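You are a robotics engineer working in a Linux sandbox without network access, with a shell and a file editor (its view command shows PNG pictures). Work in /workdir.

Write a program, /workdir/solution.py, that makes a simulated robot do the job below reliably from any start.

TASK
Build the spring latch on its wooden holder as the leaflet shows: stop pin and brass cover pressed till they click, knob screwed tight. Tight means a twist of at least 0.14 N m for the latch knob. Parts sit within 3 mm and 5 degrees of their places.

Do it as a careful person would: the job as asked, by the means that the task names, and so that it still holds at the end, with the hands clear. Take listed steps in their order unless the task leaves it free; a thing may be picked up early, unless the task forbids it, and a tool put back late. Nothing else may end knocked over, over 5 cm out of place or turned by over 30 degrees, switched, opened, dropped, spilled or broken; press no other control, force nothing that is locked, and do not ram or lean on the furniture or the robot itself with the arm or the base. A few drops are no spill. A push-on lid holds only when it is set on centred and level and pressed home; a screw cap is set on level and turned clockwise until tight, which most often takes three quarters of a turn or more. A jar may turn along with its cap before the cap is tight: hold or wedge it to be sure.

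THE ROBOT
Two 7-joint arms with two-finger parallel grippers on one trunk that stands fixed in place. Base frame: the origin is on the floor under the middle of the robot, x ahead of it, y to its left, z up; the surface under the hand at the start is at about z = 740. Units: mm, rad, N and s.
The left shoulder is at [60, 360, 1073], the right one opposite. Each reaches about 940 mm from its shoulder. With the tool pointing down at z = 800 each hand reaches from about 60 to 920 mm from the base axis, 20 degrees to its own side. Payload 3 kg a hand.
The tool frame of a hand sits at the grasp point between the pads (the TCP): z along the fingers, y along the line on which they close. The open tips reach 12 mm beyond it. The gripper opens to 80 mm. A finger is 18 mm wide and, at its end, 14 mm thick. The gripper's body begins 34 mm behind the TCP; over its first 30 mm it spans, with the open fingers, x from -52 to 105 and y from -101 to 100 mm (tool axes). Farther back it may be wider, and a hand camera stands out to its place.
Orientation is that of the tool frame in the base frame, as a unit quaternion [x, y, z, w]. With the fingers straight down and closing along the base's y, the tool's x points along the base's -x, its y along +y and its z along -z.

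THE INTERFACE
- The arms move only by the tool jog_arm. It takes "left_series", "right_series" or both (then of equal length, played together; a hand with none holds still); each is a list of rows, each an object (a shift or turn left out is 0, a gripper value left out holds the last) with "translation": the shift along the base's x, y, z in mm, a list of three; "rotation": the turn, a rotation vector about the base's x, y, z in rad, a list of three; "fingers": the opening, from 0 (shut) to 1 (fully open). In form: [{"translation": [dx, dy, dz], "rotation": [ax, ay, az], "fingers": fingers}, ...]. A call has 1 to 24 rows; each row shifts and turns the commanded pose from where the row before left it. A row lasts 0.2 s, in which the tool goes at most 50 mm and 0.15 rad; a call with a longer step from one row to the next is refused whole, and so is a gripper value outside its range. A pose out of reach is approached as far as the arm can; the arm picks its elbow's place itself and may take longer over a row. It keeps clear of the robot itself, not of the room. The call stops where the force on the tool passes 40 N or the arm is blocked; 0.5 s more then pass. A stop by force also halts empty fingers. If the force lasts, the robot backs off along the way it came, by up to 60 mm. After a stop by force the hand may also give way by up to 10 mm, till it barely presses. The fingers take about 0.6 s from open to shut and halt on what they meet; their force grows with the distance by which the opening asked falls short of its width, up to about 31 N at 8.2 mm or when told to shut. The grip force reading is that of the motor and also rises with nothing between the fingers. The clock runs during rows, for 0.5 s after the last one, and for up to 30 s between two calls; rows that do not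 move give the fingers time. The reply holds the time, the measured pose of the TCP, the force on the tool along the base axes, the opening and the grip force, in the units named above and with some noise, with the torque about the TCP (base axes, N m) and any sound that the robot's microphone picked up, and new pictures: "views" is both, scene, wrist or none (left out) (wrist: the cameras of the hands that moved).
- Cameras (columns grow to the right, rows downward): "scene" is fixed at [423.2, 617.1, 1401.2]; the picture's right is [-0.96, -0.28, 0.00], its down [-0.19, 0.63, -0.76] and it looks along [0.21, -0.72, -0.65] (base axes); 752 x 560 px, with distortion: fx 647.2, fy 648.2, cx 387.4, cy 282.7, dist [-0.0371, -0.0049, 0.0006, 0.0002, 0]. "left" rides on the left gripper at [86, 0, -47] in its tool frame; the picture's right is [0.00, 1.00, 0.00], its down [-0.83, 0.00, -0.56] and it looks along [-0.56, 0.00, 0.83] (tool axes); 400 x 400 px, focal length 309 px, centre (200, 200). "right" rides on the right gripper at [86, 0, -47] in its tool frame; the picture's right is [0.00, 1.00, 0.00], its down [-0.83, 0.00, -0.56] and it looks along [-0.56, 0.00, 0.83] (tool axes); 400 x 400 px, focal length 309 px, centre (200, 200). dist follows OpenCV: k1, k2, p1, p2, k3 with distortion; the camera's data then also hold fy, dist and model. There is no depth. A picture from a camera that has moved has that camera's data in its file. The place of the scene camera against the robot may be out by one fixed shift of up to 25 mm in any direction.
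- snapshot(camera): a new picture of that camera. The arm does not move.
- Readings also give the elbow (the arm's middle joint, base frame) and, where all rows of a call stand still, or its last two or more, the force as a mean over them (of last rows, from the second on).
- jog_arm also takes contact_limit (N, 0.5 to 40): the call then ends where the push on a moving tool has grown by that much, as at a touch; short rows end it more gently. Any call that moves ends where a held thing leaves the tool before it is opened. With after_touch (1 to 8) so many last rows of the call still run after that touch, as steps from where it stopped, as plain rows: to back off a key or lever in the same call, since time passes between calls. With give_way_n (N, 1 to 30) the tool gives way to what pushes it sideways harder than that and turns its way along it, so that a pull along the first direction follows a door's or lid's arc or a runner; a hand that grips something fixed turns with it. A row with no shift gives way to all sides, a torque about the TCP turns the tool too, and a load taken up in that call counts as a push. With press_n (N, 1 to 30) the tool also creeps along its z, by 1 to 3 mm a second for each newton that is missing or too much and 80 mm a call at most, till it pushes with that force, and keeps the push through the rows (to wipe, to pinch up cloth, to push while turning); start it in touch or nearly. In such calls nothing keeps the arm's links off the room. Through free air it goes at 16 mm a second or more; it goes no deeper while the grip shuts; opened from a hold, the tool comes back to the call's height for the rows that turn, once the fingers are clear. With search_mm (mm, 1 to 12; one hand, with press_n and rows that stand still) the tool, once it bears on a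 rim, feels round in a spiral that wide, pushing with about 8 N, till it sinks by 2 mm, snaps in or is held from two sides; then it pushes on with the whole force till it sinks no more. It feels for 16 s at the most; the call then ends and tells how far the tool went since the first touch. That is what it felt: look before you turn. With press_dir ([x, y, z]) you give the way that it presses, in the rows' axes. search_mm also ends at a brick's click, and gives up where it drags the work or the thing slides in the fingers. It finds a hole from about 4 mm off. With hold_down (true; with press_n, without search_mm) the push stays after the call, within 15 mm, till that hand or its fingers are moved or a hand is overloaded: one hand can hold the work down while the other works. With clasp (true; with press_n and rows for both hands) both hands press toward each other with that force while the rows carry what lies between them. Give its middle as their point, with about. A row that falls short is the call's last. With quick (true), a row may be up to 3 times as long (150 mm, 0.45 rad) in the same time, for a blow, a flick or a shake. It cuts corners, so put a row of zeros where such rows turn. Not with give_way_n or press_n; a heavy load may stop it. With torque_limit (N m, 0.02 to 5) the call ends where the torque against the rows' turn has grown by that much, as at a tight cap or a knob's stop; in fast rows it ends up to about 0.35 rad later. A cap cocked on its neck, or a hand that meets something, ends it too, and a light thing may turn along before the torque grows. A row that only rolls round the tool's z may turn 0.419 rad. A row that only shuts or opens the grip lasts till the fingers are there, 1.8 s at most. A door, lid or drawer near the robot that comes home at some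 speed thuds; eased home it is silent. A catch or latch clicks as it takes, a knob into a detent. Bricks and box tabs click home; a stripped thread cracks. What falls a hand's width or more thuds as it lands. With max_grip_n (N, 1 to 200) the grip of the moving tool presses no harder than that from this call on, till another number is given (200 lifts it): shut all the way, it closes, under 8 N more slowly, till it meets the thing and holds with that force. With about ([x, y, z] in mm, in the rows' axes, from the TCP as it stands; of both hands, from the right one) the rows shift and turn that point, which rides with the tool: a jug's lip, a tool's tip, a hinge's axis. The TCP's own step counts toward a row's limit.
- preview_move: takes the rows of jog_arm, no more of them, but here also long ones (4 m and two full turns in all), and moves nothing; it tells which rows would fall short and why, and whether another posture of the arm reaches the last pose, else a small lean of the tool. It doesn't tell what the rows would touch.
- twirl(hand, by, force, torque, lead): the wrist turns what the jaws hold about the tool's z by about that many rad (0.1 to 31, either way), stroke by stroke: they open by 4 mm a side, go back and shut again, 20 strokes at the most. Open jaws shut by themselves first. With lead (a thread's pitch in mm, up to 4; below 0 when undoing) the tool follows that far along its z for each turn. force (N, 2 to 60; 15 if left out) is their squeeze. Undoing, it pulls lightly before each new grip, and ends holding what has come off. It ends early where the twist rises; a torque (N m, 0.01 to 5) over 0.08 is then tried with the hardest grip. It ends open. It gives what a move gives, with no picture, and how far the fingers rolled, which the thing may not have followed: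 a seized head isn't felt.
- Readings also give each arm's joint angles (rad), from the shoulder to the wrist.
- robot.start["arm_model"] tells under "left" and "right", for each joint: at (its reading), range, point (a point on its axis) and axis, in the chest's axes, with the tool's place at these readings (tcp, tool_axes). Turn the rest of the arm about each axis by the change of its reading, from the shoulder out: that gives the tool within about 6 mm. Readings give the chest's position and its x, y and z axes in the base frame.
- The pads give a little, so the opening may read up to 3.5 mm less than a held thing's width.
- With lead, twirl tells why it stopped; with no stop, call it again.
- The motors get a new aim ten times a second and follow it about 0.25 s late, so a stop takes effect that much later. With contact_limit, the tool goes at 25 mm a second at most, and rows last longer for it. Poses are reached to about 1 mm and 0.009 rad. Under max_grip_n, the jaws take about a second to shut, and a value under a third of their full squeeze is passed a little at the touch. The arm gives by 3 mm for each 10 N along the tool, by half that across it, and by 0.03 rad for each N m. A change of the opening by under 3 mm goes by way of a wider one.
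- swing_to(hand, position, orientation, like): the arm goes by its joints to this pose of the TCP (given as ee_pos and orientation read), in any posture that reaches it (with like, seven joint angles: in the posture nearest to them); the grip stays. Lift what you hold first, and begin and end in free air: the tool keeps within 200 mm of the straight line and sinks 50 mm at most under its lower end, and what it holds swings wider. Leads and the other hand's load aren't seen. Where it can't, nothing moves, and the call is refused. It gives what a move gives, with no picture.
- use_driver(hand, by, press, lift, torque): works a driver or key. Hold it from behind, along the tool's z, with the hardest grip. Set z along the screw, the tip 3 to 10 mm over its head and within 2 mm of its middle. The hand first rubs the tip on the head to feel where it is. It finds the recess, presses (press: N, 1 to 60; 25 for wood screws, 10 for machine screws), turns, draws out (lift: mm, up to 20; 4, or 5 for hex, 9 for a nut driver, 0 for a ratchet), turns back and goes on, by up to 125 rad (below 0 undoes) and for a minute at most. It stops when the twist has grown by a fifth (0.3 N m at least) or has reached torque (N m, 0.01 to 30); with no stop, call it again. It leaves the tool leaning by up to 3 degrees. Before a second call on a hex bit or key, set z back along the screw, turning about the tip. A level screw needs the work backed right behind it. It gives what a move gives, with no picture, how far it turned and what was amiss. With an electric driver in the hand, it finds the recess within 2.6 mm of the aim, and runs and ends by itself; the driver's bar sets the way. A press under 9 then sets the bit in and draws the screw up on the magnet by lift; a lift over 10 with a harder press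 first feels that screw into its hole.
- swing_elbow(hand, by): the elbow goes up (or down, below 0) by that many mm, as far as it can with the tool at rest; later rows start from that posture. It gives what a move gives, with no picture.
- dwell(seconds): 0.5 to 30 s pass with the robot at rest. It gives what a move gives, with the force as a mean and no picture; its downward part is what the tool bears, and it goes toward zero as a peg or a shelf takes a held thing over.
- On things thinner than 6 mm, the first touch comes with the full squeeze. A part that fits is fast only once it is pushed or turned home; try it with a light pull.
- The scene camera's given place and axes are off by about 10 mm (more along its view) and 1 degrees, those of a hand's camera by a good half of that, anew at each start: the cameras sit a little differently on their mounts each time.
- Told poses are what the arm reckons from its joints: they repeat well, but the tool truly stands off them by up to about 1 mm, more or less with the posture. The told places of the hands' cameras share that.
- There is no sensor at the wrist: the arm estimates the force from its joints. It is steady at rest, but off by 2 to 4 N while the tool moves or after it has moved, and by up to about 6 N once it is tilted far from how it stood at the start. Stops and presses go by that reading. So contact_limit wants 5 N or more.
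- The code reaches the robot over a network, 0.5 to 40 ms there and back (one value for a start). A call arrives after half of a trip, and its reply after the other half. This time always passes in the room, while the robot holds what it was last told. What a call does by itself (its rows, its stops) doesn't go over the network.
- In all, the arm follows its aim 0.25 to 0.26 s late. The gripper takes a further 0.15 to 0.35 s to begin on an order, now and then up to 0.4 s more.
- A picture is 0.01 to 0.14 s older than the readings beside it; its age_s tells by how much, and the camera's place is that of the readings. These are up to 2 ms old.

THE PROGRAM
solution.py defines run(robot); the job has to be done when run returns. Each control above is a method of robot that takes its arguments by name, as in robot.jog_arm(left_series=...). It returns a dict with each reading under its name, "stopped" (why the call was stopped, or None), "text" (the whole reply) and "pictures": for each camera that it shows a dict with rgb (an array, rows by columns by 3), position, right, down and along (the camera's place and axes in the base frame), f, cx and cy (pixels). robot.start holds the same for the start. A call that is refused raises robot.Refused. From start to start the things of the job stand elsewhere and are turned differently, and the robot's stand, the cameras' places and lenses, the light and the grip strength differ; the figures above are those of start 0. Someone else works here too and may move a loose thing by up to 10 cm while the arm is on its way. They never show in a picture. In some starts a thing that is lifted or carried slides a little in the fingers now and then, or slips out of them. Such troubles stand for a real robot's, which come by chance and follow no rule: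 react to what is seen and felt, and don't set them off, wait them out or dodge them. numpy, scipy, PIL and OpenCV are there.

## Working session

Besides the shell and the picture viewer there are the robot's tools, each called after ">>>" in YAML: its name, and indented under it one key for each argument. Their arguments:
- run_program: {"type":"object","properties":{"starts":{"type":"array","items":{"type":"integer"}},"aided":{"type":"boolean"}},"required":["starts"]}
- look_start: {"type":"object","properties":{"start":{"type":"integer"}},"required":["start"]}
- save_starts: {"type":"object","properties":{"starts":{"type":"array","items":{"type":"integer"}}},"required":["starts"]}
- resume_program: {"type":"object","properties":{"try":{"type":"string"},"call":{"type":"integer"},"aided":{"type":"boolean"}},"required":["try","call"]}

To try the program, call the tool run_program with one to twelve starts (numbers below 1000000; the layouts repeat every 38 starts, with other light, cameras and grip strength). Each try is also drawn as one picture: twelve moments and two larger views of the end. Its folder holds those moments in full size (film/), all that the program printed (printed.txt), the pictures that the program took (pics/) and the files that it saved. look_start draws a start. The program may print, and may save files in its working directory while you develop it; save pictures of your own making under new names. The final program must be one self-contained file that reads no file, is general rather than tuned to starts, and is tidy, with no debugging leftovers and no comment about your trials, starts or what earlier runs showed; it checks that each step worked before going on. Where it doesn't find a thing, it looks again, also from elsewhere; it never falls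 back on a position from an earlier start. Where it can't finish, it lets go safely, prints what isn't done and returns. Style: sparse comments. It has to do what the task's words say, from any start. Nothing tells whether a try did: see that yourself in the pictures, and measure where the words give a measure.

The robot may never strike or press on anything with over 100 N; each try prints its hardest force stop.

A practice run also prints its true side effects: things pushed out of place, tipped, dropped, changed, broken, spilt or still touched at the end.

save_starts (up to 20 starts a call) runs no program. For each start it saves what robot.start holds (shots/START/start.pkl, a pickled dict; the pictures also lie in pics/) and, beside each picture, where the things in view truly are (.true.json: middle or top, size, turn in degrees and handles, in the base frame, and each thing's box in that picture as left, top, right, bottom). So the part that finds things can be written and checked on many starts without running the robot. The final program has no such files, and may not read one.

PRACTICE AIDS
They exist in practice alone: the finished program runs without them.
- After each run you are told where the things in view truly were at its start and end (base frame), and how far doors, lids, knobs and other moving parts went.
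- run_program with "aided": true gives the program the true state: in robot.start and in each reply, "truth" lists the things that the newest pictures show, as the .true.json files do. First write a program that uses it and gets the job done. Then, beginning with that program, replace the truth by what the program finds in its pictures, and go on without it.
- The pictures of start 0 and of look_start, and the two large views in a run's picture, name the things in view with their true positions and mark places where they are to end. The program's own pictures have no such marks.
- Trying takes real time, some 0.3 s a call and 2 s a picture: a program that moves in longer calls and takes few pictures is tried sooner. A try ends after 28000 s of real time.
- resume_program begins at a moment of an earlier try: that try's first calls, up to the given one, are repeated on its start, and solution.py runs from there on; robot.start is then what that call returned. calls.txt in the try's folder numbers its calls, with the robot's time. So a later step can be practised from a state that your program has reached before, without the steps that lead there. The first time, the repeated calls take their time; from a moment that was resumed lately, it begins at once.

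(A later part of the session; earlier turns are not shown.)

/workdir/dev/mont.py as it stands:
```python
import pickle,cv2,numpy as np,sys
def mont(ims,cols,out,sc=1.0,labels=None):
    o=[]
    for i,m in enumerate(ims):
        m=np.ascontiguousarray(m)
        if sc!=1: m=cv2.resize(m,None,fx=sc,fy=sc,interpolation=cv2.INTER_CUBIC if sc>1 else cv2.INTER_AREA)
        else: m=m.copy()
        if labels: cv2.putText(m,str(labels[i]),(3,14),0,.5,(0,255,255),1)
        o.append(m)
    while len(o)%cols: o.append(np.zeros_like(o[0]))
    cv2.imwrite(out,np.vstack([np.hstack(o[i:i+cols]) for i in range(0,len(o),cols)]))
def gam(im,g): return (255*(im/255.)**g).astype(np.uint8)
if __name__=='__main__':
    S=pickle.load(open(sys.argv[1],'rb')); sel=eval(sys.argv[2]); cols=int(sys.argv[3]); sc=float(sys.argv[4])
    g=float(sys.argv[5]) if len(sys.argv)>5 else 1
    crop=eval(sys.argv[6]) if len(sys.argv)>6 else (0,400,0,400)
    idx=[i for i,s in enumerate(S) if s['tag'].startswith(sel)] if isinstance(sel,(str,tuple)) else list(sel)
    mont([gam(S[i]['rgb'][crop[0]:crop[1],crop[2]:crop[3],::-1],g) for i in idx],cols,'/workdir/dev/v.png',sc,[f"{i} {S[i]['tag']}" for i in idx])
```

```bash
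cd /workdir && cat dev/hook.py dev/watch.py dev/build.py dev/show.py dev/crop.py; cat dev/lay.txt | head -50
```

```text
# ===== development hook =====
import pickle, base64, time, traceback, sys
np.set_printoptions(suppress=True, precision=1, linewidth=220, legacy='1.25')
LOG = []; JOB = [None]; CALLS = [0]; OUT = []
_print = print
def say(*a):
    OUT.append(' '.join(str(x) for x in a))
def print(*a):
    say('PRINT', *a); _print(*a)
def d6(a, b):
    T = inv(a) @ b
    return np.r_[T[:3, 3], rotvec(T)]
def state():
    return [(t.kind.name, None if t.pose is None else t.pose.copy(), t.sure, t.placed) for t in JOB[0].table.things]
def flush():
    for e in LOG:
        if 'things' not in e:
            e['things'] = state(); e['mount'] = e.pop('camera').mount.copy()
class Spy:
    def __init__(s, r): s.r = r; s.start = r.start; s.Refused = r.Refused
    def __getattr__(s, name):
        f = getattr(s.r, name)
        def call(**k):
            flush()
            try:
                o = f(**k)
            except s.r.Refused as e:
                say('   REFUSED', name, e); raise
            finally:
                CALLS[0] += 1
            if name != 'preview_move':
                side = k.get('hand') or ('left' if 'left_series' in k else 'right')
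                opt = {a[:6]: b for a, b in k.items() if not a.endswith('series') and a not in ('views', 'press_dir', 'hand')}
                extra = {a: b for a, b in o.items() if not a.startswith(('left', 'right', 'chest', 'stopped')) and a not in ('text', 'pictures', 'clock', 'stopped', 'truth', 'arm_model')}
                if opt or extra or o['stopped']:
                    J = JOB[0]; H = J.holder.pose if J.holder.sure else np.eye(4)
                    say(f'      #{CALLS[0]} {name[:5]} {side[0]}', opt, apply(inv(H), o[side + '_ee_pos']), 'F', H[:3, :3].T @ o[side + '_force'], 'w', o[side + '_width'], extra or '', (o['stopped'] or '').split('):')[-1][:30])
            elif 'fall short' in o['text']: say('      preview:', o['text'][:200].replace('\n', ' '))
            if o.get('truth'): s.truth = o['truth']
            return o
        return call
_view = Arm.view
def view(self, picture):
    v = _view(self, picture)
    fr = sys._getframe(1); fr = fr.f_back if fr.f_code.co_name in ('look', '<listcomp>') else fr
    v.n = len(LOG)
    LOG.append(dict(tag=fr.f_code.co_name, call=CALLS[0], side=self.side, camera=self.camera, grey=self.camera.grey, tool=v.tool, width=v.width,
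                    pic=dict(rgb=picture['rgb'], f=picture['f'], cx=picture['cx'], cy=picture['cy']),
                    load=self.load and JOB[0].table.things.index(self.load), truth=self.readings.get('truth')))
    return v
Arm.view = view
def watch(cls, name, after, before=lambda *a, **k: None):
    if not hasattr(cls, name): return
    f = getattr(cls, name)
    def g(*a, **k):
        b = before(*a, **k); r = f(*a, **k); after(b, r, *a, **k); return r
    setattr(cls, name, g)
_init = Setback.__init__
def _sb(self, *a): say('  SETBACK', f'#{CALLS[0]}', *a); _init(self, *a)
Setback.__init__ = _sb
exec(WATCH)
_step = Job.step
def step(self, n):
    if RESUME and n < RESUME['n']: return
    t = time.process_time(); say(f'== step {n} at call {CALLS[0]} clock {self.readings["clock"]}')
    STATES[n] = STATES.get(n) or dict(n=n, call=CALLS[0], things=state(), cams=[(a.camera.mount.copy(), a.camera.grey) for a in self.arms], tape=self.tape, leaflet=self.leaflet,
                     start={k: self.robot.start[k] for k in ('arm_model', 'chest position')}, bounds=self.table.bounds)
    if n > LAST: raise SystemExit
    r = _step(self, n); say(f'   cpu {time.process_time() - t:.0f}')
    return r
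Job.step = step; STATES = {}; MORE = ('bounds',)
_jinit = Job.__init__
def jinit(self, robot):
    _jinit(self, robot); JOB[0] = self
    if RESUME:
        R = RESUME; CALLS[0] = R['call']
        for t, (_, p, s, pl) in zip(self.table.things, R['things']): t.pose, t.sure, t.placed = p, s, pl
        for a, (m, g) in zip(self.arms, R['cams']): a.camera.mount, a.camera.grey = m, g
        self.tape, self.leaflet = R['tape'], R['leaflet']
        self.table.walls = [(LEAFLET.shape, self.leaflet), (NEIGHBOUR, move(y=self.tape, z=TABLE))]
        self.table.bounds = R.get('bounds', (np.array([450., -250]), np.array([800., 300])))
Job.__init__ = jinit
_run = run
def run(robot):
    spy = Spy(robot)
    if RESUME: spy.start = {**RESUME['start'], **robot.start}
    try:
        _run(spy)
    except SystemExit:
        pass
    except BaseException:
        say(traceback.format_exc()[-700:]); _print(traceback.format_exc()[-100:])
    flush(); say(f'== end call {CALLS[0]} clock {JOB[0].readings["clock"]} cpu {time.process_time():.0f}')
    pickle.dump(dict(log=LOG, states=STATES), open('log.pkl', 'wb')); open('log.txt', 'w').write('\n'.join(OUT) + '\n')
def _pl(b, r, J, here, goal):
    t = here.thing
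    say('  plan', t.kind.name, t.centre, 'tilt', round(np.degrees(np.arccos(np.clip(t.pose[2, 2], -1, 1)))), r and (round(r.cost, 1), r.arm.side, 'lean', lean_of(r.take)[:2], lean_of(r.leave)[:2], 'yaw', round(yaw_of(r.take @ DOWN)), round(yaw_of(r.leave @ DOWN)), 'open', r.opening, 'at', r.grip[:3, 3], 'to', r.leave[:3, 3]))
watch(Job, 'choose', _pl)
watch(Job, 'see_load', lambda b, r, J, a, v, *x, **k: say(f'    v{v.n} load moved', d6(np.eye(4), a.in_hand @ inv(b)), 'rate %.2f' % rate(a.load.kind, a.load.pose, v)[0]), lambda J, a, v, *x, **k: a.in_hand.copy())
watch(Job, 'see_work', lambda b, r, J, v, base: say(f'    v{v.n} holder moved', d6(b[0], J.holder.pose)[[0, 1, 2, 5]], 'base', d6(b[1], base.pose)[[0, 1, 2, 5]], 'sup %.2f %.2f' % tuple(support(t.shape, t.pose, v, J.others(t))[0] for t in (J.holder, base))), lambda J, v, base: (J.holder.pose.copy(), base.pose.copy()))
watch(Job, 'lower', lambda b, r, J, a, leave, *x, **k: say('    lowered', round(r, 1), 'off', J.holder.pose[:3, :3].T @ (a.pose[:3, 3] - leave[:3, 3])))
watch(Job, 'take', lambda b, r, J, t, p: say('    take', t.kind.name, r, 'moved', d6(b, t.pose if not r else p.arm.taken_at)[[0, 1, 2, 5]], 'rates', RATES[:]), lambda J, t, p: (RATES.clear(), p.take @ inv(p.grip))[1])
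watch(Job, 'verify', lambda b, v, J, a, t, base, place: say(f'  VERIFY v{v.n}', t.kind.name, d6(base.pose @ place, t.pose), 'sup %.2f %d' % support(t.shape, t.pose, v, J.others(t))))
watch(Job, 'inspect', lambda b, r, J, t: say('  inspect', t.kind.name, t.sure, t.centre, 'tilt', round(np.degrees(np.arccos(np.clip(t.pose[2, 2], -1, 1)))), f'v{len(LOG) - 1}'))
watch(Job, 'shift', lambda b, r, J, t, *a: say('  shift', t.kind.name, r, t.centre))
watch(Job, 'doubt', lambda b, r, J, v: [say('  doubt', t.kind.name, f'v{len(LOG) - 1}') for t, s in zip(J.kit, b) if s and not t.sure], lambda J, v: [t.sure for t in J.kit])
watch(Bench, 'tune', lambda b, r, J, a, v: say('  tune', a.side, d6(MOUNT, a.camera.mount).round(2), J.holder.pose[:3, 3], round(yaw_of(J.holder.pose), 2)))
watch(Bench, 'take_stock', lambda b, r, J, *a, **k: say('  stock', *[f'{t.kind.name}:{t.centre.round().astype(int) if t.sure else None}' for t, s in zip(J.kit, b) if not s]), lambda J, *a, **k: [t.sure for t in J.kit])
RATES = []; _rate = rate
def rate(*a):
    r = _rate(*a)
    if sys._getframe(1).f_code.co_name == 'take': RATES.append(round(r[0], 2))
    return r
# usage: build.py final | [last=N] [resume=RUN:step]
import sys,glob,pickle,base64
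src=''.join(open(f).read() for f in sorted(glob.glob('/workdir/src/*.py')))
a=dict(x.split('=') for x in sys.argv[1:] if '=' in x)
if 'final' not in sys.argv:
    R='None'
    if 'resume' in a:
        run,n=a['resume'].split(':'); d=glob.glob(f'/workdir/runs/{run}*')[0]
        st=pickle.load(open(d+'/log.pkl','rb'))['states'][int(n)]
        R=f"__import__('pickle').loads(__import__('base64').b64decode({base64.b64encode(pickle.dumps(st))!r}))"
        print('try',d.split('/')[-1],'call',st['call'])
    src+=f"\nRESUME={R}\nLAST={a.get('last',99)}\nWATCH={open('/workdir/dev/watch.py').read()!r}\n"
    if 'extra' in a: src+=open(a['extra']).read()
    src+=open('/workdir/dev/hook.py').read()
compile(src,'solution.py','exec')
open('/workdir/solution.py','w').write(src)
# usage: show.py RUN "[indices]" cols scale [plain] [crop]
exec(open('/workdir/dev/lib.py').read())
import os
KINDS={k.name:k for k in (HOLDER,PLATE,GUIDE,SPRING,BAR,PIN,COVER,KNOB,BOARD)}
def getlog(run): return pickle.load(open(glob.glob(f'/workdir/runs/{run}*')[0]+'/log.pkl','rb'))
def vw(e):
    c=Camera(); c.mount=e['mount']; c.grey=e['grey']; return View(c,e['pic'],e['tool'],e['width'])
def overlay(v,things,sc,crop=None,plain=False):
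    im=cv2.resize(gam(np.clip(v.rgb,0,255)[:,:,::-1],.7),None,fx=sc,fy=sc,interpolation=cv2.INTER_CUBIC)
    T=[(KINDS[n].shape,p) for n,p,s,pl in things if p is not None]
    for i,(sh,p) in enumerate([] if plain else T):
        P=v.edges(sh,p,2,v.blockers(T[:i]+T[i+1:]))[0]
        for u in v.pixels(P): cv2.circle(im,tuple(np.round(((u+.5)*sc-.5)*16).astype(int).tolist()),8,[(0,0,255),(0,255,0),(255,0,255),(255,128,0)][i%4],-1,cv2.LINE_AA,4)
    return im if crop is None else im[int(crop[0]*sc):int(crop[1]*sc),int(crop[2]*sc):int(crop[3]*sc)]
if __name__=='__main__' and sys.argv[0].endswith('show.py'):
    if os.path.exists('/workdir/dev/v.png'): os.remove('/workdir/dev/v.png')
    L=getlog(sys.argv[1])['log']; sel=eval(sys.argv[2]); idx=[i for i,e in enumerate(L) if e['tag']==sel] if isinstance(sel,str) else list(sel)
    crop=next((eval(a) for a in sys.argv[5:] if a[0]=='('),None)
    mont([overlay(vw(L[i]),L[i]['things'],float(sys.argv[4]),crop,'plain' in sys.argv) for i in idx],int(sys.argv[3]),'/workdir/dev/v.png',1,[f"{i} {L[i]['tag']} {L[i]['side'][0]}" for i in idx])
exec(open('/workdir/dev/show.py').read().split("if __name__")[0])
def crop(v,P,mm,items=(),size=380,g=.6):
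    u=v.pixels(apply(inv(v.pose),P)); r=mm*v.f/apply(inv(v.pose),P)[2]; sc=size/2/r
    M=np.array([[sc,0,size/2-.5-sc*u[0]],[0,sc,size/2-.5-sc*u[1]]])
    im=cv2.warpAffine(gam(np.clip(v.rgb,0,255)[:,:,::-1],g),M,(size,size),flags=cv2.INTER_CUBIC)
    for sh,T in items:
        for q in v.pixels(v.edges(sh,T,2)[0]): cv2.circle(im,tuple(np.round((M@np.r_[q,1])*16).astype(int).tolist()),14,(0,0,255),-1,cv2.LINE_AA,4)
    return im
def save(ims,cols,lab=None):
    if os.path.exists('/workdir/dev/v.png'): os.remove('/workdir/dev/v.png')
    mont(ims,cols,'/workdir/dev/v.png',1,lab)
0 scene [ 423.2  617.1 1401.2] L [597.7, 182.5, 1068.9] R [524.7, -242.9, 1074.3] [-0.1, 0.1, 1073.0]
     latch plate [791.0, 122.0, 749.0] [110.0, 70.0, 19.0] 50.0 0 [740.0, 759.0]
     nylon guide [746.0, 233.0, 753.0] [12.0, 26.0, 26.0] -151.0 0 [740.0, 766.0]
     nylon guide [718.0, -124.0, 753.0] [12.0, 26.0, 26.0] 13.0 0 [740.0, 766.0]
     coil spring [835.0, -35.0, 751.0] [46.0, 22.0, 22.0] 177.0 0 [740.0, 762.0]
     latch bar [605.0, -57.0, 746.0] [160.0, 12.0, 12.0] 77.0 0 [740.0, 752.0]
     brass cover [718.0, -231.0, 754.0] [100.0, 38.0, 28.0] -152.0 0 [740.0, 768.0]
     latch knob [518.0, -52.0, 760.0] [28.0, 28.0, 40.0] 59.0 0 [740.0, 780.0]
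     stop pin [590.0, 84.0, 750.0] [14.0, 14.0, 20.0] -145.0 0 [740.0, 760.0]
     knob board [570.0, -215.0, 749.0] [100.0, 56.0, 18.0] -90.0 0 [740.0, 758.0]
   other ['axle bolt', 'axle washer', 'brass bush', 'nylon wheel', 'rubber buffer']
1 scene [ 405.4 -897.6 1471.7] L [573.3, 321.2, 1001.9] R [626.7, -157.3, 1001.7] [0.0, -0.1, 1072.9]
     latch plate [784.0, 175.0, 749.0] [110.0, 70.0, 19.0] -27.0 0 [740.0, 759.0]
     nylon guide [671.0, -25.0, 753.0] [12.0, 26.0, 26.0] 85.0 0 [740.0, 766.0]
     nylon guide [561.0, -55.0, 753.0] [12.0, 26.0, 26.0] -88.0 0 [740.0, 766.0]
     coil spring [655.0, 92.0, 751.0] [46.0, 22.0, 22.0] 180.0 0 [740.0, 762.0]
     latch bar [635.0, 207.0, 746.0] [160.0, 12.0, 12.0] -96.0 0 [740.0, 752.0]
     brass cover [735.0, -96.0, 754.0] [100.0, 38.0, 28.0] -151.0 0 [740.0, 768.0]
     latch knob [823.0, -90.0, 760.0] [28.0, 28.0, 40.0] -79.0 0 [740.0, 780.0]
     stop pin [540.0, -187.0, 750.0] [14.0, 14.0, 20.0] 12.0 0 [740.0, 760.0]
     knob board [620.0, -165.0, 749.0] [100.0, 56.0, 18.0] -90.0 0 [740.0, 758.0]
   other ['axle washer', 'brass bush', 'nylon wheel', 'rubber buffer']
2 scene [ 390.2 -170.4 1649.5] L [475.8, 353.9, 1018.6] R [637.3, -219.9, 1034.9] [0.1, -0.1, 1073.0]
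     latch plate [662.0, 231.0, 749.0] [110.0, 70.0, 19.0] -63.0 0 [740.0, 759.0]
     nylon guide [542.0, 81.0, 753.0] [12.0, 26.0, 26.0] -19.0 0 [740.0, 766.0]
     nylon guide [553.0, 149.0, 753.0] [12.0, 26.0, 26.0] 76.0 0 [740.0, 766.0]
     coil spring [502.0, 244.0, 751.0] [46.0, 22.0, 22.0] -20.0 0 [740.0, 762.0]
     latch bar [614.0, -54.0, 746.0] [160.0, 12.0, 12.0] 163.0 0 [740.0, 752.0]
     brass cover [755.0, -56.0, 754.0] [100.0, 38.0, 28.0] 93.0 0 [740.0, 768.0]
     latch knob [751.0, 112.0, 760.0] [28.0, 28.0, 40.0] -63.0 0 [740.0, 780.0]
     stop pin [460.0, -22.0, 750.0] [14.0, 14.0, 20.0] -117.0 0 [740.0, 760.0]
     knob board [520.0, -165.0, 749.0] [100.0, 56.0, 18.0] -90.0 0 [740.0, 758.0]
   other ['axle washer', 'brass bush', 'nylon wheel', 'rubber buffer']
3 scene [ 178.4 -544.6 1419.4] L [489.8, 270.0, 1063.7] R [650.2, -245.7, 1078.8] [0.2, -0.0, 1073.1]
     latch plate [706.0, 158.0, 749.0] [110.0, 70.0, 19.0] -106.0 0 [740.0, 759.0]
     nylon guide [574.0, 128.0, 753.0] [12.0, 26.0, 26.0] 89.0 0 [740.0, 766.0]
     nylon guide [535.0, 61.0, 753.0] [12.0, 26.0, 26.0] 79.0 0 [740.0, 766.0]
     coil spring [766.0, 277.0, 751.0] [46.0, 22.0, 22.0] 160.0 0 [740.0, 762.0]
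     latch bar [472.0, 172.0, 746.0] [160.0, 12.0, 12.0] -90.0 0 [740.0, 752.0]
     brass cover [489.0, 15.0, 754.0] [100.0, 38.0, 28.0] -4.0 0 [740.0, 768.0]
     latch knob [715.0, -82.0, 760.0] [28.0, 28.0, 40.0] -170.0 0 [740.0, 780.0]
     stop pin [507.0, 142.0, 750.0] [14.0, 14.0, 20.0] 46.0 0 [740.0, 760.0]
     knob board [520.0, -215.0, 749.0] [100.0, 56.0, 18.0] -90.0 0 [740.0, 758.0]
   other ['axle washer', 'brass bush', 'nylon wheel', 'rubber buffer']
4 scene [ 314.7 1047.4 1548.1] L [564.6, 403.6, 1052.2] R [562.5, -148.7, 1010.3] [0.0, 0.0, 1073.0]
     latch plate [791.0, 327.0, 749.0] [110.0, 70.0, 19.0] -76.0 0 [740.0, 759.0]
     nylon guide [647.0, 351.0, 753.0] [12.0, 26.0, 26.0] 170.0 0 [740.0, 766.0]
     nylon guide [670.0, 210.0, 753.0] [12.0, 26.0, 26.0] 82.0 0 [740.0, 766.0]
     coil spring [857.0, -1.0, 751.0] [46.0, 22.0, 22.0] -91.0 0 [740.0, 762.0]
     latch bar [810.0, 225.0, 746.0] [160.0, 12.0, 12.0] -3.0 0 [740.0, 752.0]
```

```bash
cd /workdir && awk '/== step 5/,/== step 7/' runs/026_start0/log.txt | cut -c1-200 | tail -45; python dev/show.py 026 "[61,64,65,66,67,68]" 3 1.3
```

```text
  shift cover True [ 718.6 -230.6  753.2]
  plan bar [604.8 -56.8 745.8] tilt 0 None
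  plan cover [ 718.6 -230.6  753.2] tilt 0 (2.3, 'right', 'lean', array([0.4, 0.2]), array([0., 0.]), 'yaw', 28, 180, 'open', 49.5, 'at', array([ 0.,  0., 20.]), 'to', array([623.9, 168.4, 760. ]))
      #173 jog_a r {'contac': 7} [210.5  13.6  20.1] F [ 0.4  1.3 -0.4] w 50.0  
      #174 jog_a r {'max_gr': 60} [210.5  13.4  19.8] F [0.2 0.9 1.8] w 37.4  
    v54 load moved [-0.1  0.1 -0.8 -0.1 -0.1 -0.1] rate 0.62
    take cover True moved [-0.1  0.   0.   0.1] rates [0.77, 0.79]
    v55 load moved [-0.  -0.1  0.2  0.3  0.3  0.1] rate 0.76
      #181 jog_a r {'contac': 6} [-188.3  -79.9   19.8] F [ 0.7  1.2 -0.8] w 37.4   the force on the tool changed
  shift cover True [623.9 168.4 754. ]
  plan bar [604.8 -56.8 745.8] tilt 0 (4.9, 'right', 'lean', array([0. , 0.1]), array([-0. , -0.1]), 'yaw', 77, -90, 'open', 17.8, 'at', array([60.,  0.,  9.]), 'to', array([705.6, -84.6, 784.1]))
      #194 jog_a r {'contac': 7} [-22.5 -86.4  15.3] F [0.4 0.8 0.4] w 17.3  
      #195 jog_a r {'max_gr': 60} [-22.5 -86.5  15.2] F [0.  0.8 0.5] w 11.9  
    v58 load moved [-0.6 -0.1 -0.1 -0.  -1.   0.2] rate 0.52
    take bar True moved [ 0.6 -0.1 -1.6 -0.1] rates [0.99, 0.87]
    v59 load moved [-0.3 -0.1  0.2 -0.1 -0.3 -0.1] rate 0.48
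    v59 holder moved [-0. -0.  0. -0.] base [ 0. -0.  0.  0.] sup 0.00 0.00
    v60 load moved [-0.3 -0.   0.4 -0.1  0.2  0. ] rate 0.57
    v60 holder moved [-0. -0.  0. -0.] base [ 0. -0.  0.  0.] sup 0.00 0.00
      #208 jog_a r {'contac': 15} [163.6   0.4  47.2] F [ 1.1  1.3 -2.1] w 11.9  
      #209 jog_a r {'contac': 15} [128.    0.5  45.2] F [ 0.4  0.6 -2.3] w 11.9  
      #210 jog_a r {'contac': 15} [93.9  1.  46.9] F [ 0.9 -0.  -1.6] w 11.9  
      #211 jog_a r {'contac': 15} [63.3  0.8 46.9] F [ 0.9 -0.  -2. ] w 11.9  
    v61 holder moved [ 0.7 -0.3  0.5 -0. ] base [ 0.7 -0.   0.3 -0.1] sup 0.91 0.86
  VERIFY v61 bar [ 0.1  0.2 -0.4 -0.1  1.6  0.5] sup 0.81 282
   cpu 2
== step 6 at call 214 clock 351.1
  plan stop pin [590.1  83.9 750. ] tilt 0 (1.6, 'left', 'lean', array([ 0., -0.]), array([1.7, 0.4]), 'yaw', -45, -89, 'open', 25.5, 'at', array([ 0.,  0., 13.]), 'to', array([705.2,  42.1, 789.8]))
      #227 jog_a l {'contac': 7} [-104.8 -114.6   12.4] F [0.6 0.5 0.1] w 25.2  
      #228 jog_a l {'max_gr': 60} [-104.8 -114.6   12.3] F [0.7 0.5 0.7] w 12.9  
    v64 load moved [-0.1 -0.3 -0.1 -0.   1.9  0. ] rate 0.86
    take stop pin True moved [-0.1 -0.2  0.5 -0.7] rates [0.96, 0.96]
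    v65 load moved [-0.   0.1 -0.1  0.  -0.  -0. ] rate 0.88
    v65 holder moved [-0.2  0.1 -0.1 -0. ] base [-0.6  0.6 -0.1 -0.2] sup 0.96 0.62
    v66 load moved [ 0.1  0.1  0.1  0.1  1.1 -0. ] rate 0.95
    v66 holder moved [ 0.1  0.1  0.1 -0.1] base [-1.2  0.1 -0.2 -0.1] sup 0.92 0.58
      #243 jog_a l {'contac': 7} [-63.8   1.4  53. ] F [-0.4 -0.1  1.7] w 12.9   the force on the tool changed
      #244 jog_a l {'press_': 12} [-64.8   2.   50.6] F [-1.3  0.1  9.3] w 12.9  
      #245 jog_a l {'press_': 14, 'search': 2} [-66.8   1.4  47.5] F [0.2 0.9 5.1] w 12.9 {'the left tool went since the first touch': [-0.7, 2.2, -2.9]}  it sank and bears again, or i
      #246 jog_a l {'press_': 22} [-67.6   2.7  42.2] F [-3.9 -3.  17.6] w 12.9 {'heard': 'snap'} 
      #247 jog_a l {'press_': 8} [-67.5   2.6  43.1] F [-1.9 -0.3  8.3] w 12.9  
    v67 holder moved [-0.3  0.2 -0.3  0.1] base [-0.1  0.6 -0.3 -0.1] sup 0.91 0.30
  VERIFY v67 stop pin [-0.5  0.2 -0.5  0.8  0.6  0.3] sup 0.44 227
   cpu 1
== step 7 at call 251 clock 398.9
```

View /workdir/dev/v.png

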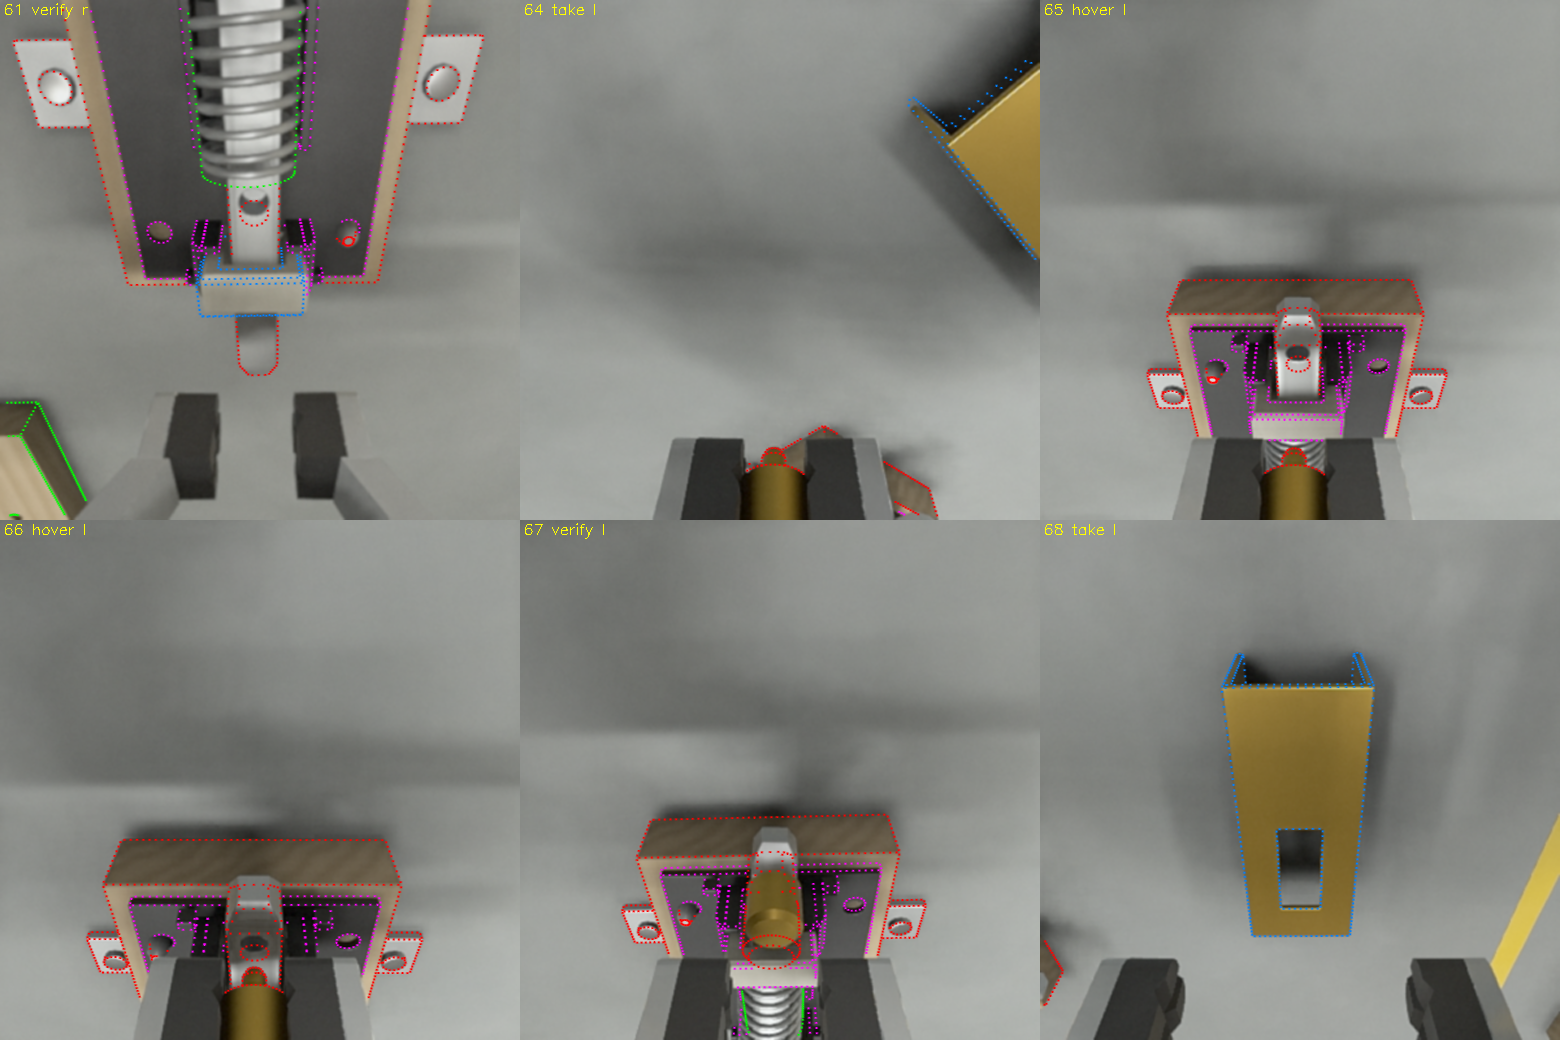

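```bash
cd /workdir && ls runs | tail -9; awk '/== step 5/,/== step 8/' runs/022_start54/log.txt | cut -c1-170 | tail -40; python dev/show.py 026 "[71,72,76,77,100,101,107,108,109]" 3 1.1 plain
```

```text
020_start54
021_start54
022_start54
023_start54
024_start54
025_start18
025_start25
025_start31
026_start0
   cpu 1
== step 6 at call 168 clock 240.3
  plan stop pin [657.4 104.9 750. ] (1.4, 'left', 'lean', array([ 0., -0.]), 'yaw', -45, -90, 'open', 25.7, 'at', array([ 0.,  0., 13.]))
      #176 jog_a l {'contact_limit': 7} [-74.7 -47.9  13. ] F [-0.6  0.6 -2.1] w 25.9  
      #177 jog_a l {'max_grip_n': 60} [-74.8 -47.9  13. ] F [ 0.1  0.4 -1.4] w 13.2  
    v12 load moved [ 0.1  0.1  0.  -0.1  2.2 -0.2] rate 0.91
    v13 load moved [ 0.1 -0.  -0.1 -0.2 -0.6 -0. ] rate 0.88
    v13 holder moved [ 0.4 -0.1 -0.2  0.   0.1  0. ] base [ 1.9 -0.  -0.2  0.   0.1  0.1] sup 0.89 0.81
    v14 load moved [-0.  -0.   0.1  0.1  0.3 -0. ] rate 0.91
    v14 holder moved [-0.1 -0.1  0.2 -0.   0.  -0.1] base [-0.2 -0.1  0.2 -0.   0.  -0. ] sup 0.91 0.77
      #189 jog_a l {'contact_limit': 7} [-61.8  -0.6  51.1] F [0.3 2.1 0.1] w 13.0  stopped in row 6 (left hand): the force on the tool changed 
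      #190 jog_a l {'press_n': 10, 'search_mm': 3} [-62.    1.2  47.3] F [0.8 2.8 1.8] w 13.0 {'the left tool went since the first touch': [2.1, -0.1, -3.4], 'heard': 'sn
    lowered -0.8663523238985817 off [ 0.5  2.2 -0.9]
      #196 jog_a l {'contact_limit': 7} [-61.7  -0.9  66.5] F [-1.   1.2  1.6] w 0.0  
      #197 jog_a l {'press_n': 10} [-62.4  -0.5  65.2] F [-3.   1.5 10.2] w 0.0  
      #198 jog_a l {'press_n': 15} [-62.9   0.1  64.8] F [-5.5 -1.6 14.7] w 0.0  
      #199 jog_a l {'press_n': 20} [-63.2   0.3  64.4] F [-5.3 -1.3 18.9] w 0.0  
      #200 jog_a l {'press_n': 25} [-63.5   0.5  64. ] F [-6.3 -3.  24.5] w 0.0  
      #201 jog_a l {'press_n': 30} [-63.7   1.1  63.4] F [-8.8 -3.8 29.3] w 0.0  
   cpu 1
== step 7 at call 205 clock 290.6
  plan cover [653.2 -81.9 754. ] (2.2, 'right', 'lean', array([-0. ,  0.1]), 'yaw', -76, 90, 'open', 49.5, 'at', array([ 0.,  0., 20.]))
      #213 jog_a r {'contact_limit': 7} [111.6 -52.   17.8] F [-0.2 -0.6  0.2] w 49.9  
      #214 jog_a r {'max_grip_n': 60} [111.7 -52.1  17.8] F [-0.8 -1.3  1.3] w 37.4  
    v19 load moved [ 0.1 -0.2 -0.1 -0.3  0.2 -0.2] rate 0.84
    v20 load moved [-0.   0.1  0.4  0.2  0.3  0.1] rate 0.80
    v20 holder moved [-0.6  0.3  0.3  0.   0.   0. ] base [-0.3  0.4  0.5 -0.  -0.  -0.8] sup 0.92 0.93
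    v21 load moved [-0.   0.   0.1  0.   0.1 -0. ] rate 0.87
    v21 holder moved [-0.1  0.2  0.  -0.   0.   0. ] base [-0.1  0.2 -0.1  0.  -0.  -0. ] sup 0.92 0.92
      #230 jog_a r {'contact_limit': 7} [-0.   0.2 45. ] F [ 0.8 -1.3 -2.7] w 37.4  stopped in row 15 (right hand): the force on the tool change
      #231 jog_a r {'press_n': 10, 'search_mm': 3} [ 0.5 -0.4 40.7] F [0.2 0.3 1.4] w 37.4 {'the right tool went since the first touch': [-0.8, -0.4, -3.3], 'heard': 'sna
    lowered -0.37195801789425786 off [-0.3 -0.2 -0.4]
      #237 jog_a r {'contact_limit': 7} [-9.6  0.1 63.2] F [ 1.  -3.3  4.7] w 0.0  
      #238 jog_a r {'press_n': 10} [-9.6  0.2 63.2] F [ 2.8 -5.2  9.9] w 0.0  
      #239 jog_a r {'press_n': 15} [-9.9  0.5 63.1] F [ 3.8 -6.7 14.6] w 0.0  
      #240 jog_a r {'press_n': 20} [-10.    0.5  63. ] F [ 5.6 -9.  20.7] w 0.0  
      #241 jog_a r {'press_n': 25} [-10.    0.5  63. ] F [  7.2 -11.   25.6] w 0.0  
      #242 jog_a r {'press_n': 30} [-10.    0.5  63. ] F [  7.9 -13.4  29.2] w 0.0  
   cpu 1
== step 8 at call 246 clock 347.3
```

View /workdir/dev/v.png

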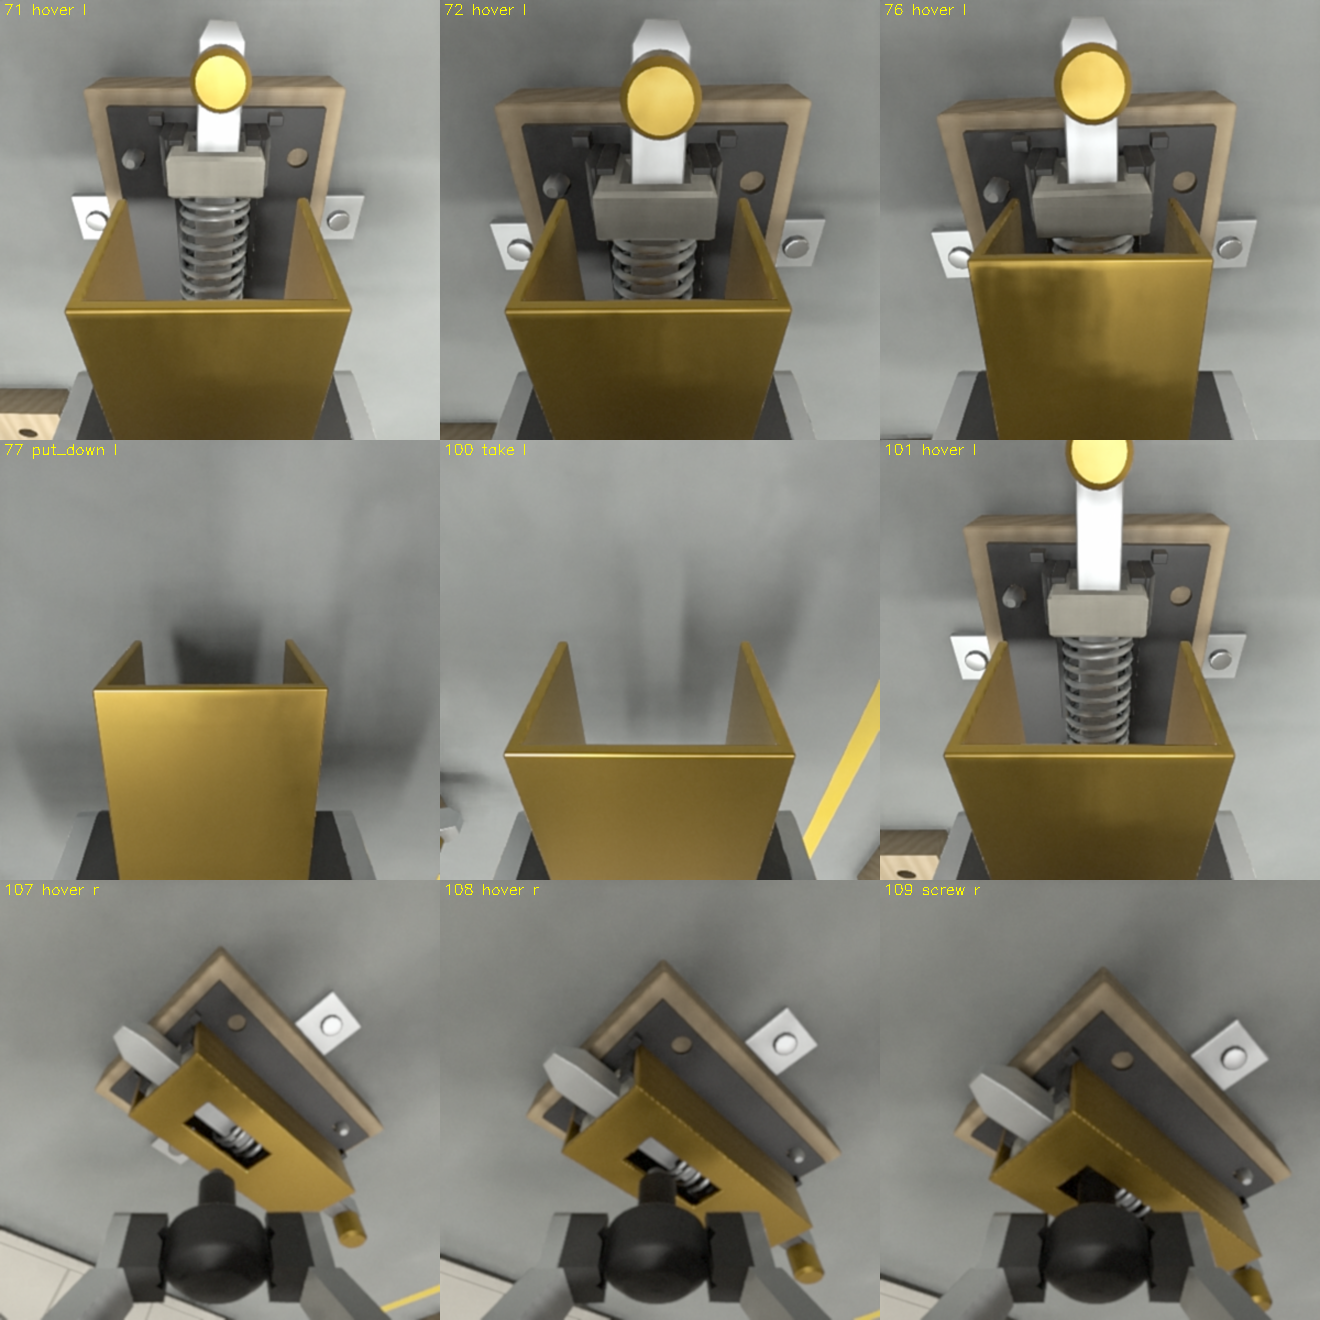

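```bash
cd /workdir && ls shots | sort -n | tr '\n' ' '; ls shots/0 shots/0/pics; cat dev/lay.py; cat dev/lib.py; cat dev/t5.py
```

```text
0 1 2 3 4 5 6 7 8 9 10 11 12 13 14 15 16 17 18 19 20 21 22 23 24 25 26 27 28 29 30 31 32 33 34 35 36 37 shots/0:
pics
start.pkl

shots/0/pics:
000_left.json
000_left.png
000_left.true.json
000_right.json
000_right.png
000_right.true.json
000_scene.json
000_scene.png
000_scene.true.json
import json,pickle,numpy as np,cv2
names=['latch plate','nylon guide','coil spring','latch bar','brass cover','latch knob','stop pin','knob board']
for s in range(38):
    d=pickle.load(open(f'shots/{s}/start.pkl','rb'))
    th={}
    for c in ['scene','left','right']:
        for t in json.load(open(f'shots/{s}/pics/000_{c}.true.json'))['things']:
            th[(t['name'],tuple(t['centre']))]=t
    print(s,'scene',d['pictures']['scene']['position'],'L',d['left_ee_pos'],'R',d['right_ee_pos'],d['chest position'])
    for n in names:
        for k,t in th.items():
            if k[0]==n: print('    ',n,t['centre'],t['size'],t['yaw'],t['tilt'],t['foot_top_z'])
    print('   other',sorted(set(k[0] for k in th if k[0] not in names)))
import sys,pickle,glob,time
sys.path.insert(0,'/workdir/dev')
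from mont import mont,gam
exec(''.join(open(f).read() for f in sorted(glob.glob('/workdir/src/*.py'))))
np.set_printoptions(suppress=True,precision=2,linewidth=200)
def tool_of(p):
    T=np.eye(4); T[:3,:3]=Rotation.from_matrix(np.array([p['right'],p['down'],p['along']]).T).as_matrix(); T=T@inv(MOUNT); T[:3,3]=p['tcp']; return T
def load(path):
    S=pickle.load(open(path,'rb')); cams={'left':Camera(),'right':Camera()}; V=[]
    for p in S:
        if p['hand']=='scene': continue
        v=View(cams[p['hand']],p,tool_of(p),p['width']); v.p=p; v.hand=p['hand']; V.append(v)
    return cams,V
def draw(v,items,sc=2,g=.7,crop=None):
    im=cv2.resize(gam(np.clip(v.rgb,0,255)[:,:,::-1],g),None,fx=sc,fy=sc,interpolation=cv2.INTER_CUBIC)
    for it in items:
        sh,T=it[:2]; C=inv(v.pose)@T; idx,_=sh.seen(inv(C)[:3,3]); P=apply(C,sh.points[idx])
        for u in v.pixels(P[P[:,2]>5]): cv2.circle(im,tuple(np.round(((u+.5)*sc-.5)*16).astype(int).tolist()),9,it[2] if len(it)>2 else (0,0,255),-1,cv2.LINE_AA,4)
    return im if crop is None else im[int(crop[0]*sc):int(crop[1]*sc),int(crop[2]*sc):int(crop[3]*sc)]
def mt(c):
    o=inv(MOUNT)@c.mount; return np.r_[o[:3,3],rotvec(o)]
import json
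KIND={'latch plate':PLATE,'nylon guide':GUIDE,'coil spring':SPRING,'latch bar':BAR,'brass cover':COVER,'latch knob':KNOB,'stop pin':PIN,'knob board':BOARD}
def truth_of(V,s=None):
    out={}
    ts=[t for v in V for t in (v.p.get('truth') or [])]
    for t in ts: out[(t['name'],round(t['centre'][0]/8),round(t['centre'][1]/8))]=t
    L=[]
    for t in out.values():
        if not any(t['name']==u['name'] and norm(np.subtract(t['centre'],u['centre']))<10 for u in L): L.append(t)
    return L
def true_pose(t):
    k=KIND[t['name']]; return move(t['centre'][0],t['centre'][1],740)@turn(z=t['yaw'])@k.rests[0]
def survey(s):
    f=f'/workdir/dev/cal{s}.pkl'; import os
    cams,V=load(sorted(glob.glob(f'/workdir/runs/0[01]?_start{s}/shots.pkl'))[0] if s<12 else glob.glob(f'/workdir/surveys/*_start{s}/shots.pkl')[0])
    if os.path.exists(f):
        for h,m in pickle.load(open(f,'rb')).items(): cams[h].mount=m
    else:
        for h in cams: find_mount(cams[h],[v for v in V if v.hand==h])
        pickle.dump({h:c.mount for h,c in cams.items()},open(f,'wb'))
    for h in cams: find_grey(cams[h],[v for v in V if v.hand==h])
    return cams,V
exec(open('/workdir/dev/lib.py').read())
class Rb: start={'chest position':[0,0,1073],'arm_model':{'left':{'point':[[60,360,0]]},'right':{'point':[[60,-360,0]]}}}
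import os
for s in eval(sys.argv[1]):
    J=Job(Rb); tb=J.table; f=f'/workdir/dev/lay{s%38}.pkl'
    if not os.path.exists(f):
        cams,V=survey(s); T=truth_of(V); tape=find_tape(V); L=find_leaflet(V,tape)@move(y=-5)
        H=look_for(HOLDER,V,lambda P:(P[:,0]>500)&(P[:,0]<850)&(abs(P[:,1])<250))[0][1]; H=H if yaw_of(H)<0 else H@FLIP
        pickle.dump((H,tape,L,[(KIND[t['name']].name,true_pose(t)) for t in T if t['name'] in KIND]),open(f,'wb'))
    H,tape,L,T=pickle.load(open(f,'rb'))
    J.holder.pose,J.holder.sure,J.holder.placed=H,True,True
    for n,p in T:
        t=next(t for t in J.kit if t.kind.name==n and not t.sure); t.pose,t.sure=p,True
    tb.walls=[(LEAFLET.shape,L),(NEIGHBOUR,move(y=tape,z=TABLE))]
    P=np.vstack([apply(t.pose,t.shape.corners)[:,:2] for t in tb.things]); tb.bounds=P.min(0),np.array([P[:,0].max(),tape-25])
    print(s,H[:2,3].round(),L[:2,3].round(),round(yaw_of(L)))
    PL=H@move(z=18.2)
    for k,g in ((PLATE,move()),(GUIDE,move(-42,0,16)),(GUIDE,move(42,0,16)),(SPRING,move(-9.3,0,15.8)),(BAR,move(5.2,0,16)),(PIN,move(-62.7,0,15.6)),(COVER,move(z=3)),(KNOB,move(22.6,0,16))):
        th=next(t for t in tb.things if t.kind is k and not t.placed); t0=time.time()
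        way=[move(*H[:3,0]*d) for d in (40,80,130)] if k is BAR else []
        here,goal=J.holds(th,th.pose),J.holds(th,PL@g,way,k is KNOB); P=here.plans(goal)
        if not P or P[0][0]>5 or time.time()-t0>2:
            msg=(round(P[0][0],1),P[0][1].side,lean_of(P[0][2])[:2].round(),P[0][3],P[0][6]) if P else ('NONE','take',bool(here.plans(here,0)),'goal',bool(goal.plans(goal,0)))
            if not P and msg[2] and msg[4]:
                r=next((p[:3,3].round() for p in J.stages(th) for there in [J.holds(th,p)] if here.plans(there,0) and there.plans(goal,0)),None); msg+=('relay',r)
            print('   ',k.name,th.centre[:2],round(yaw_of(th.pose)),msg,round(time.time()-t0,1))
        th.pose=PL@g; th.placed=True
```

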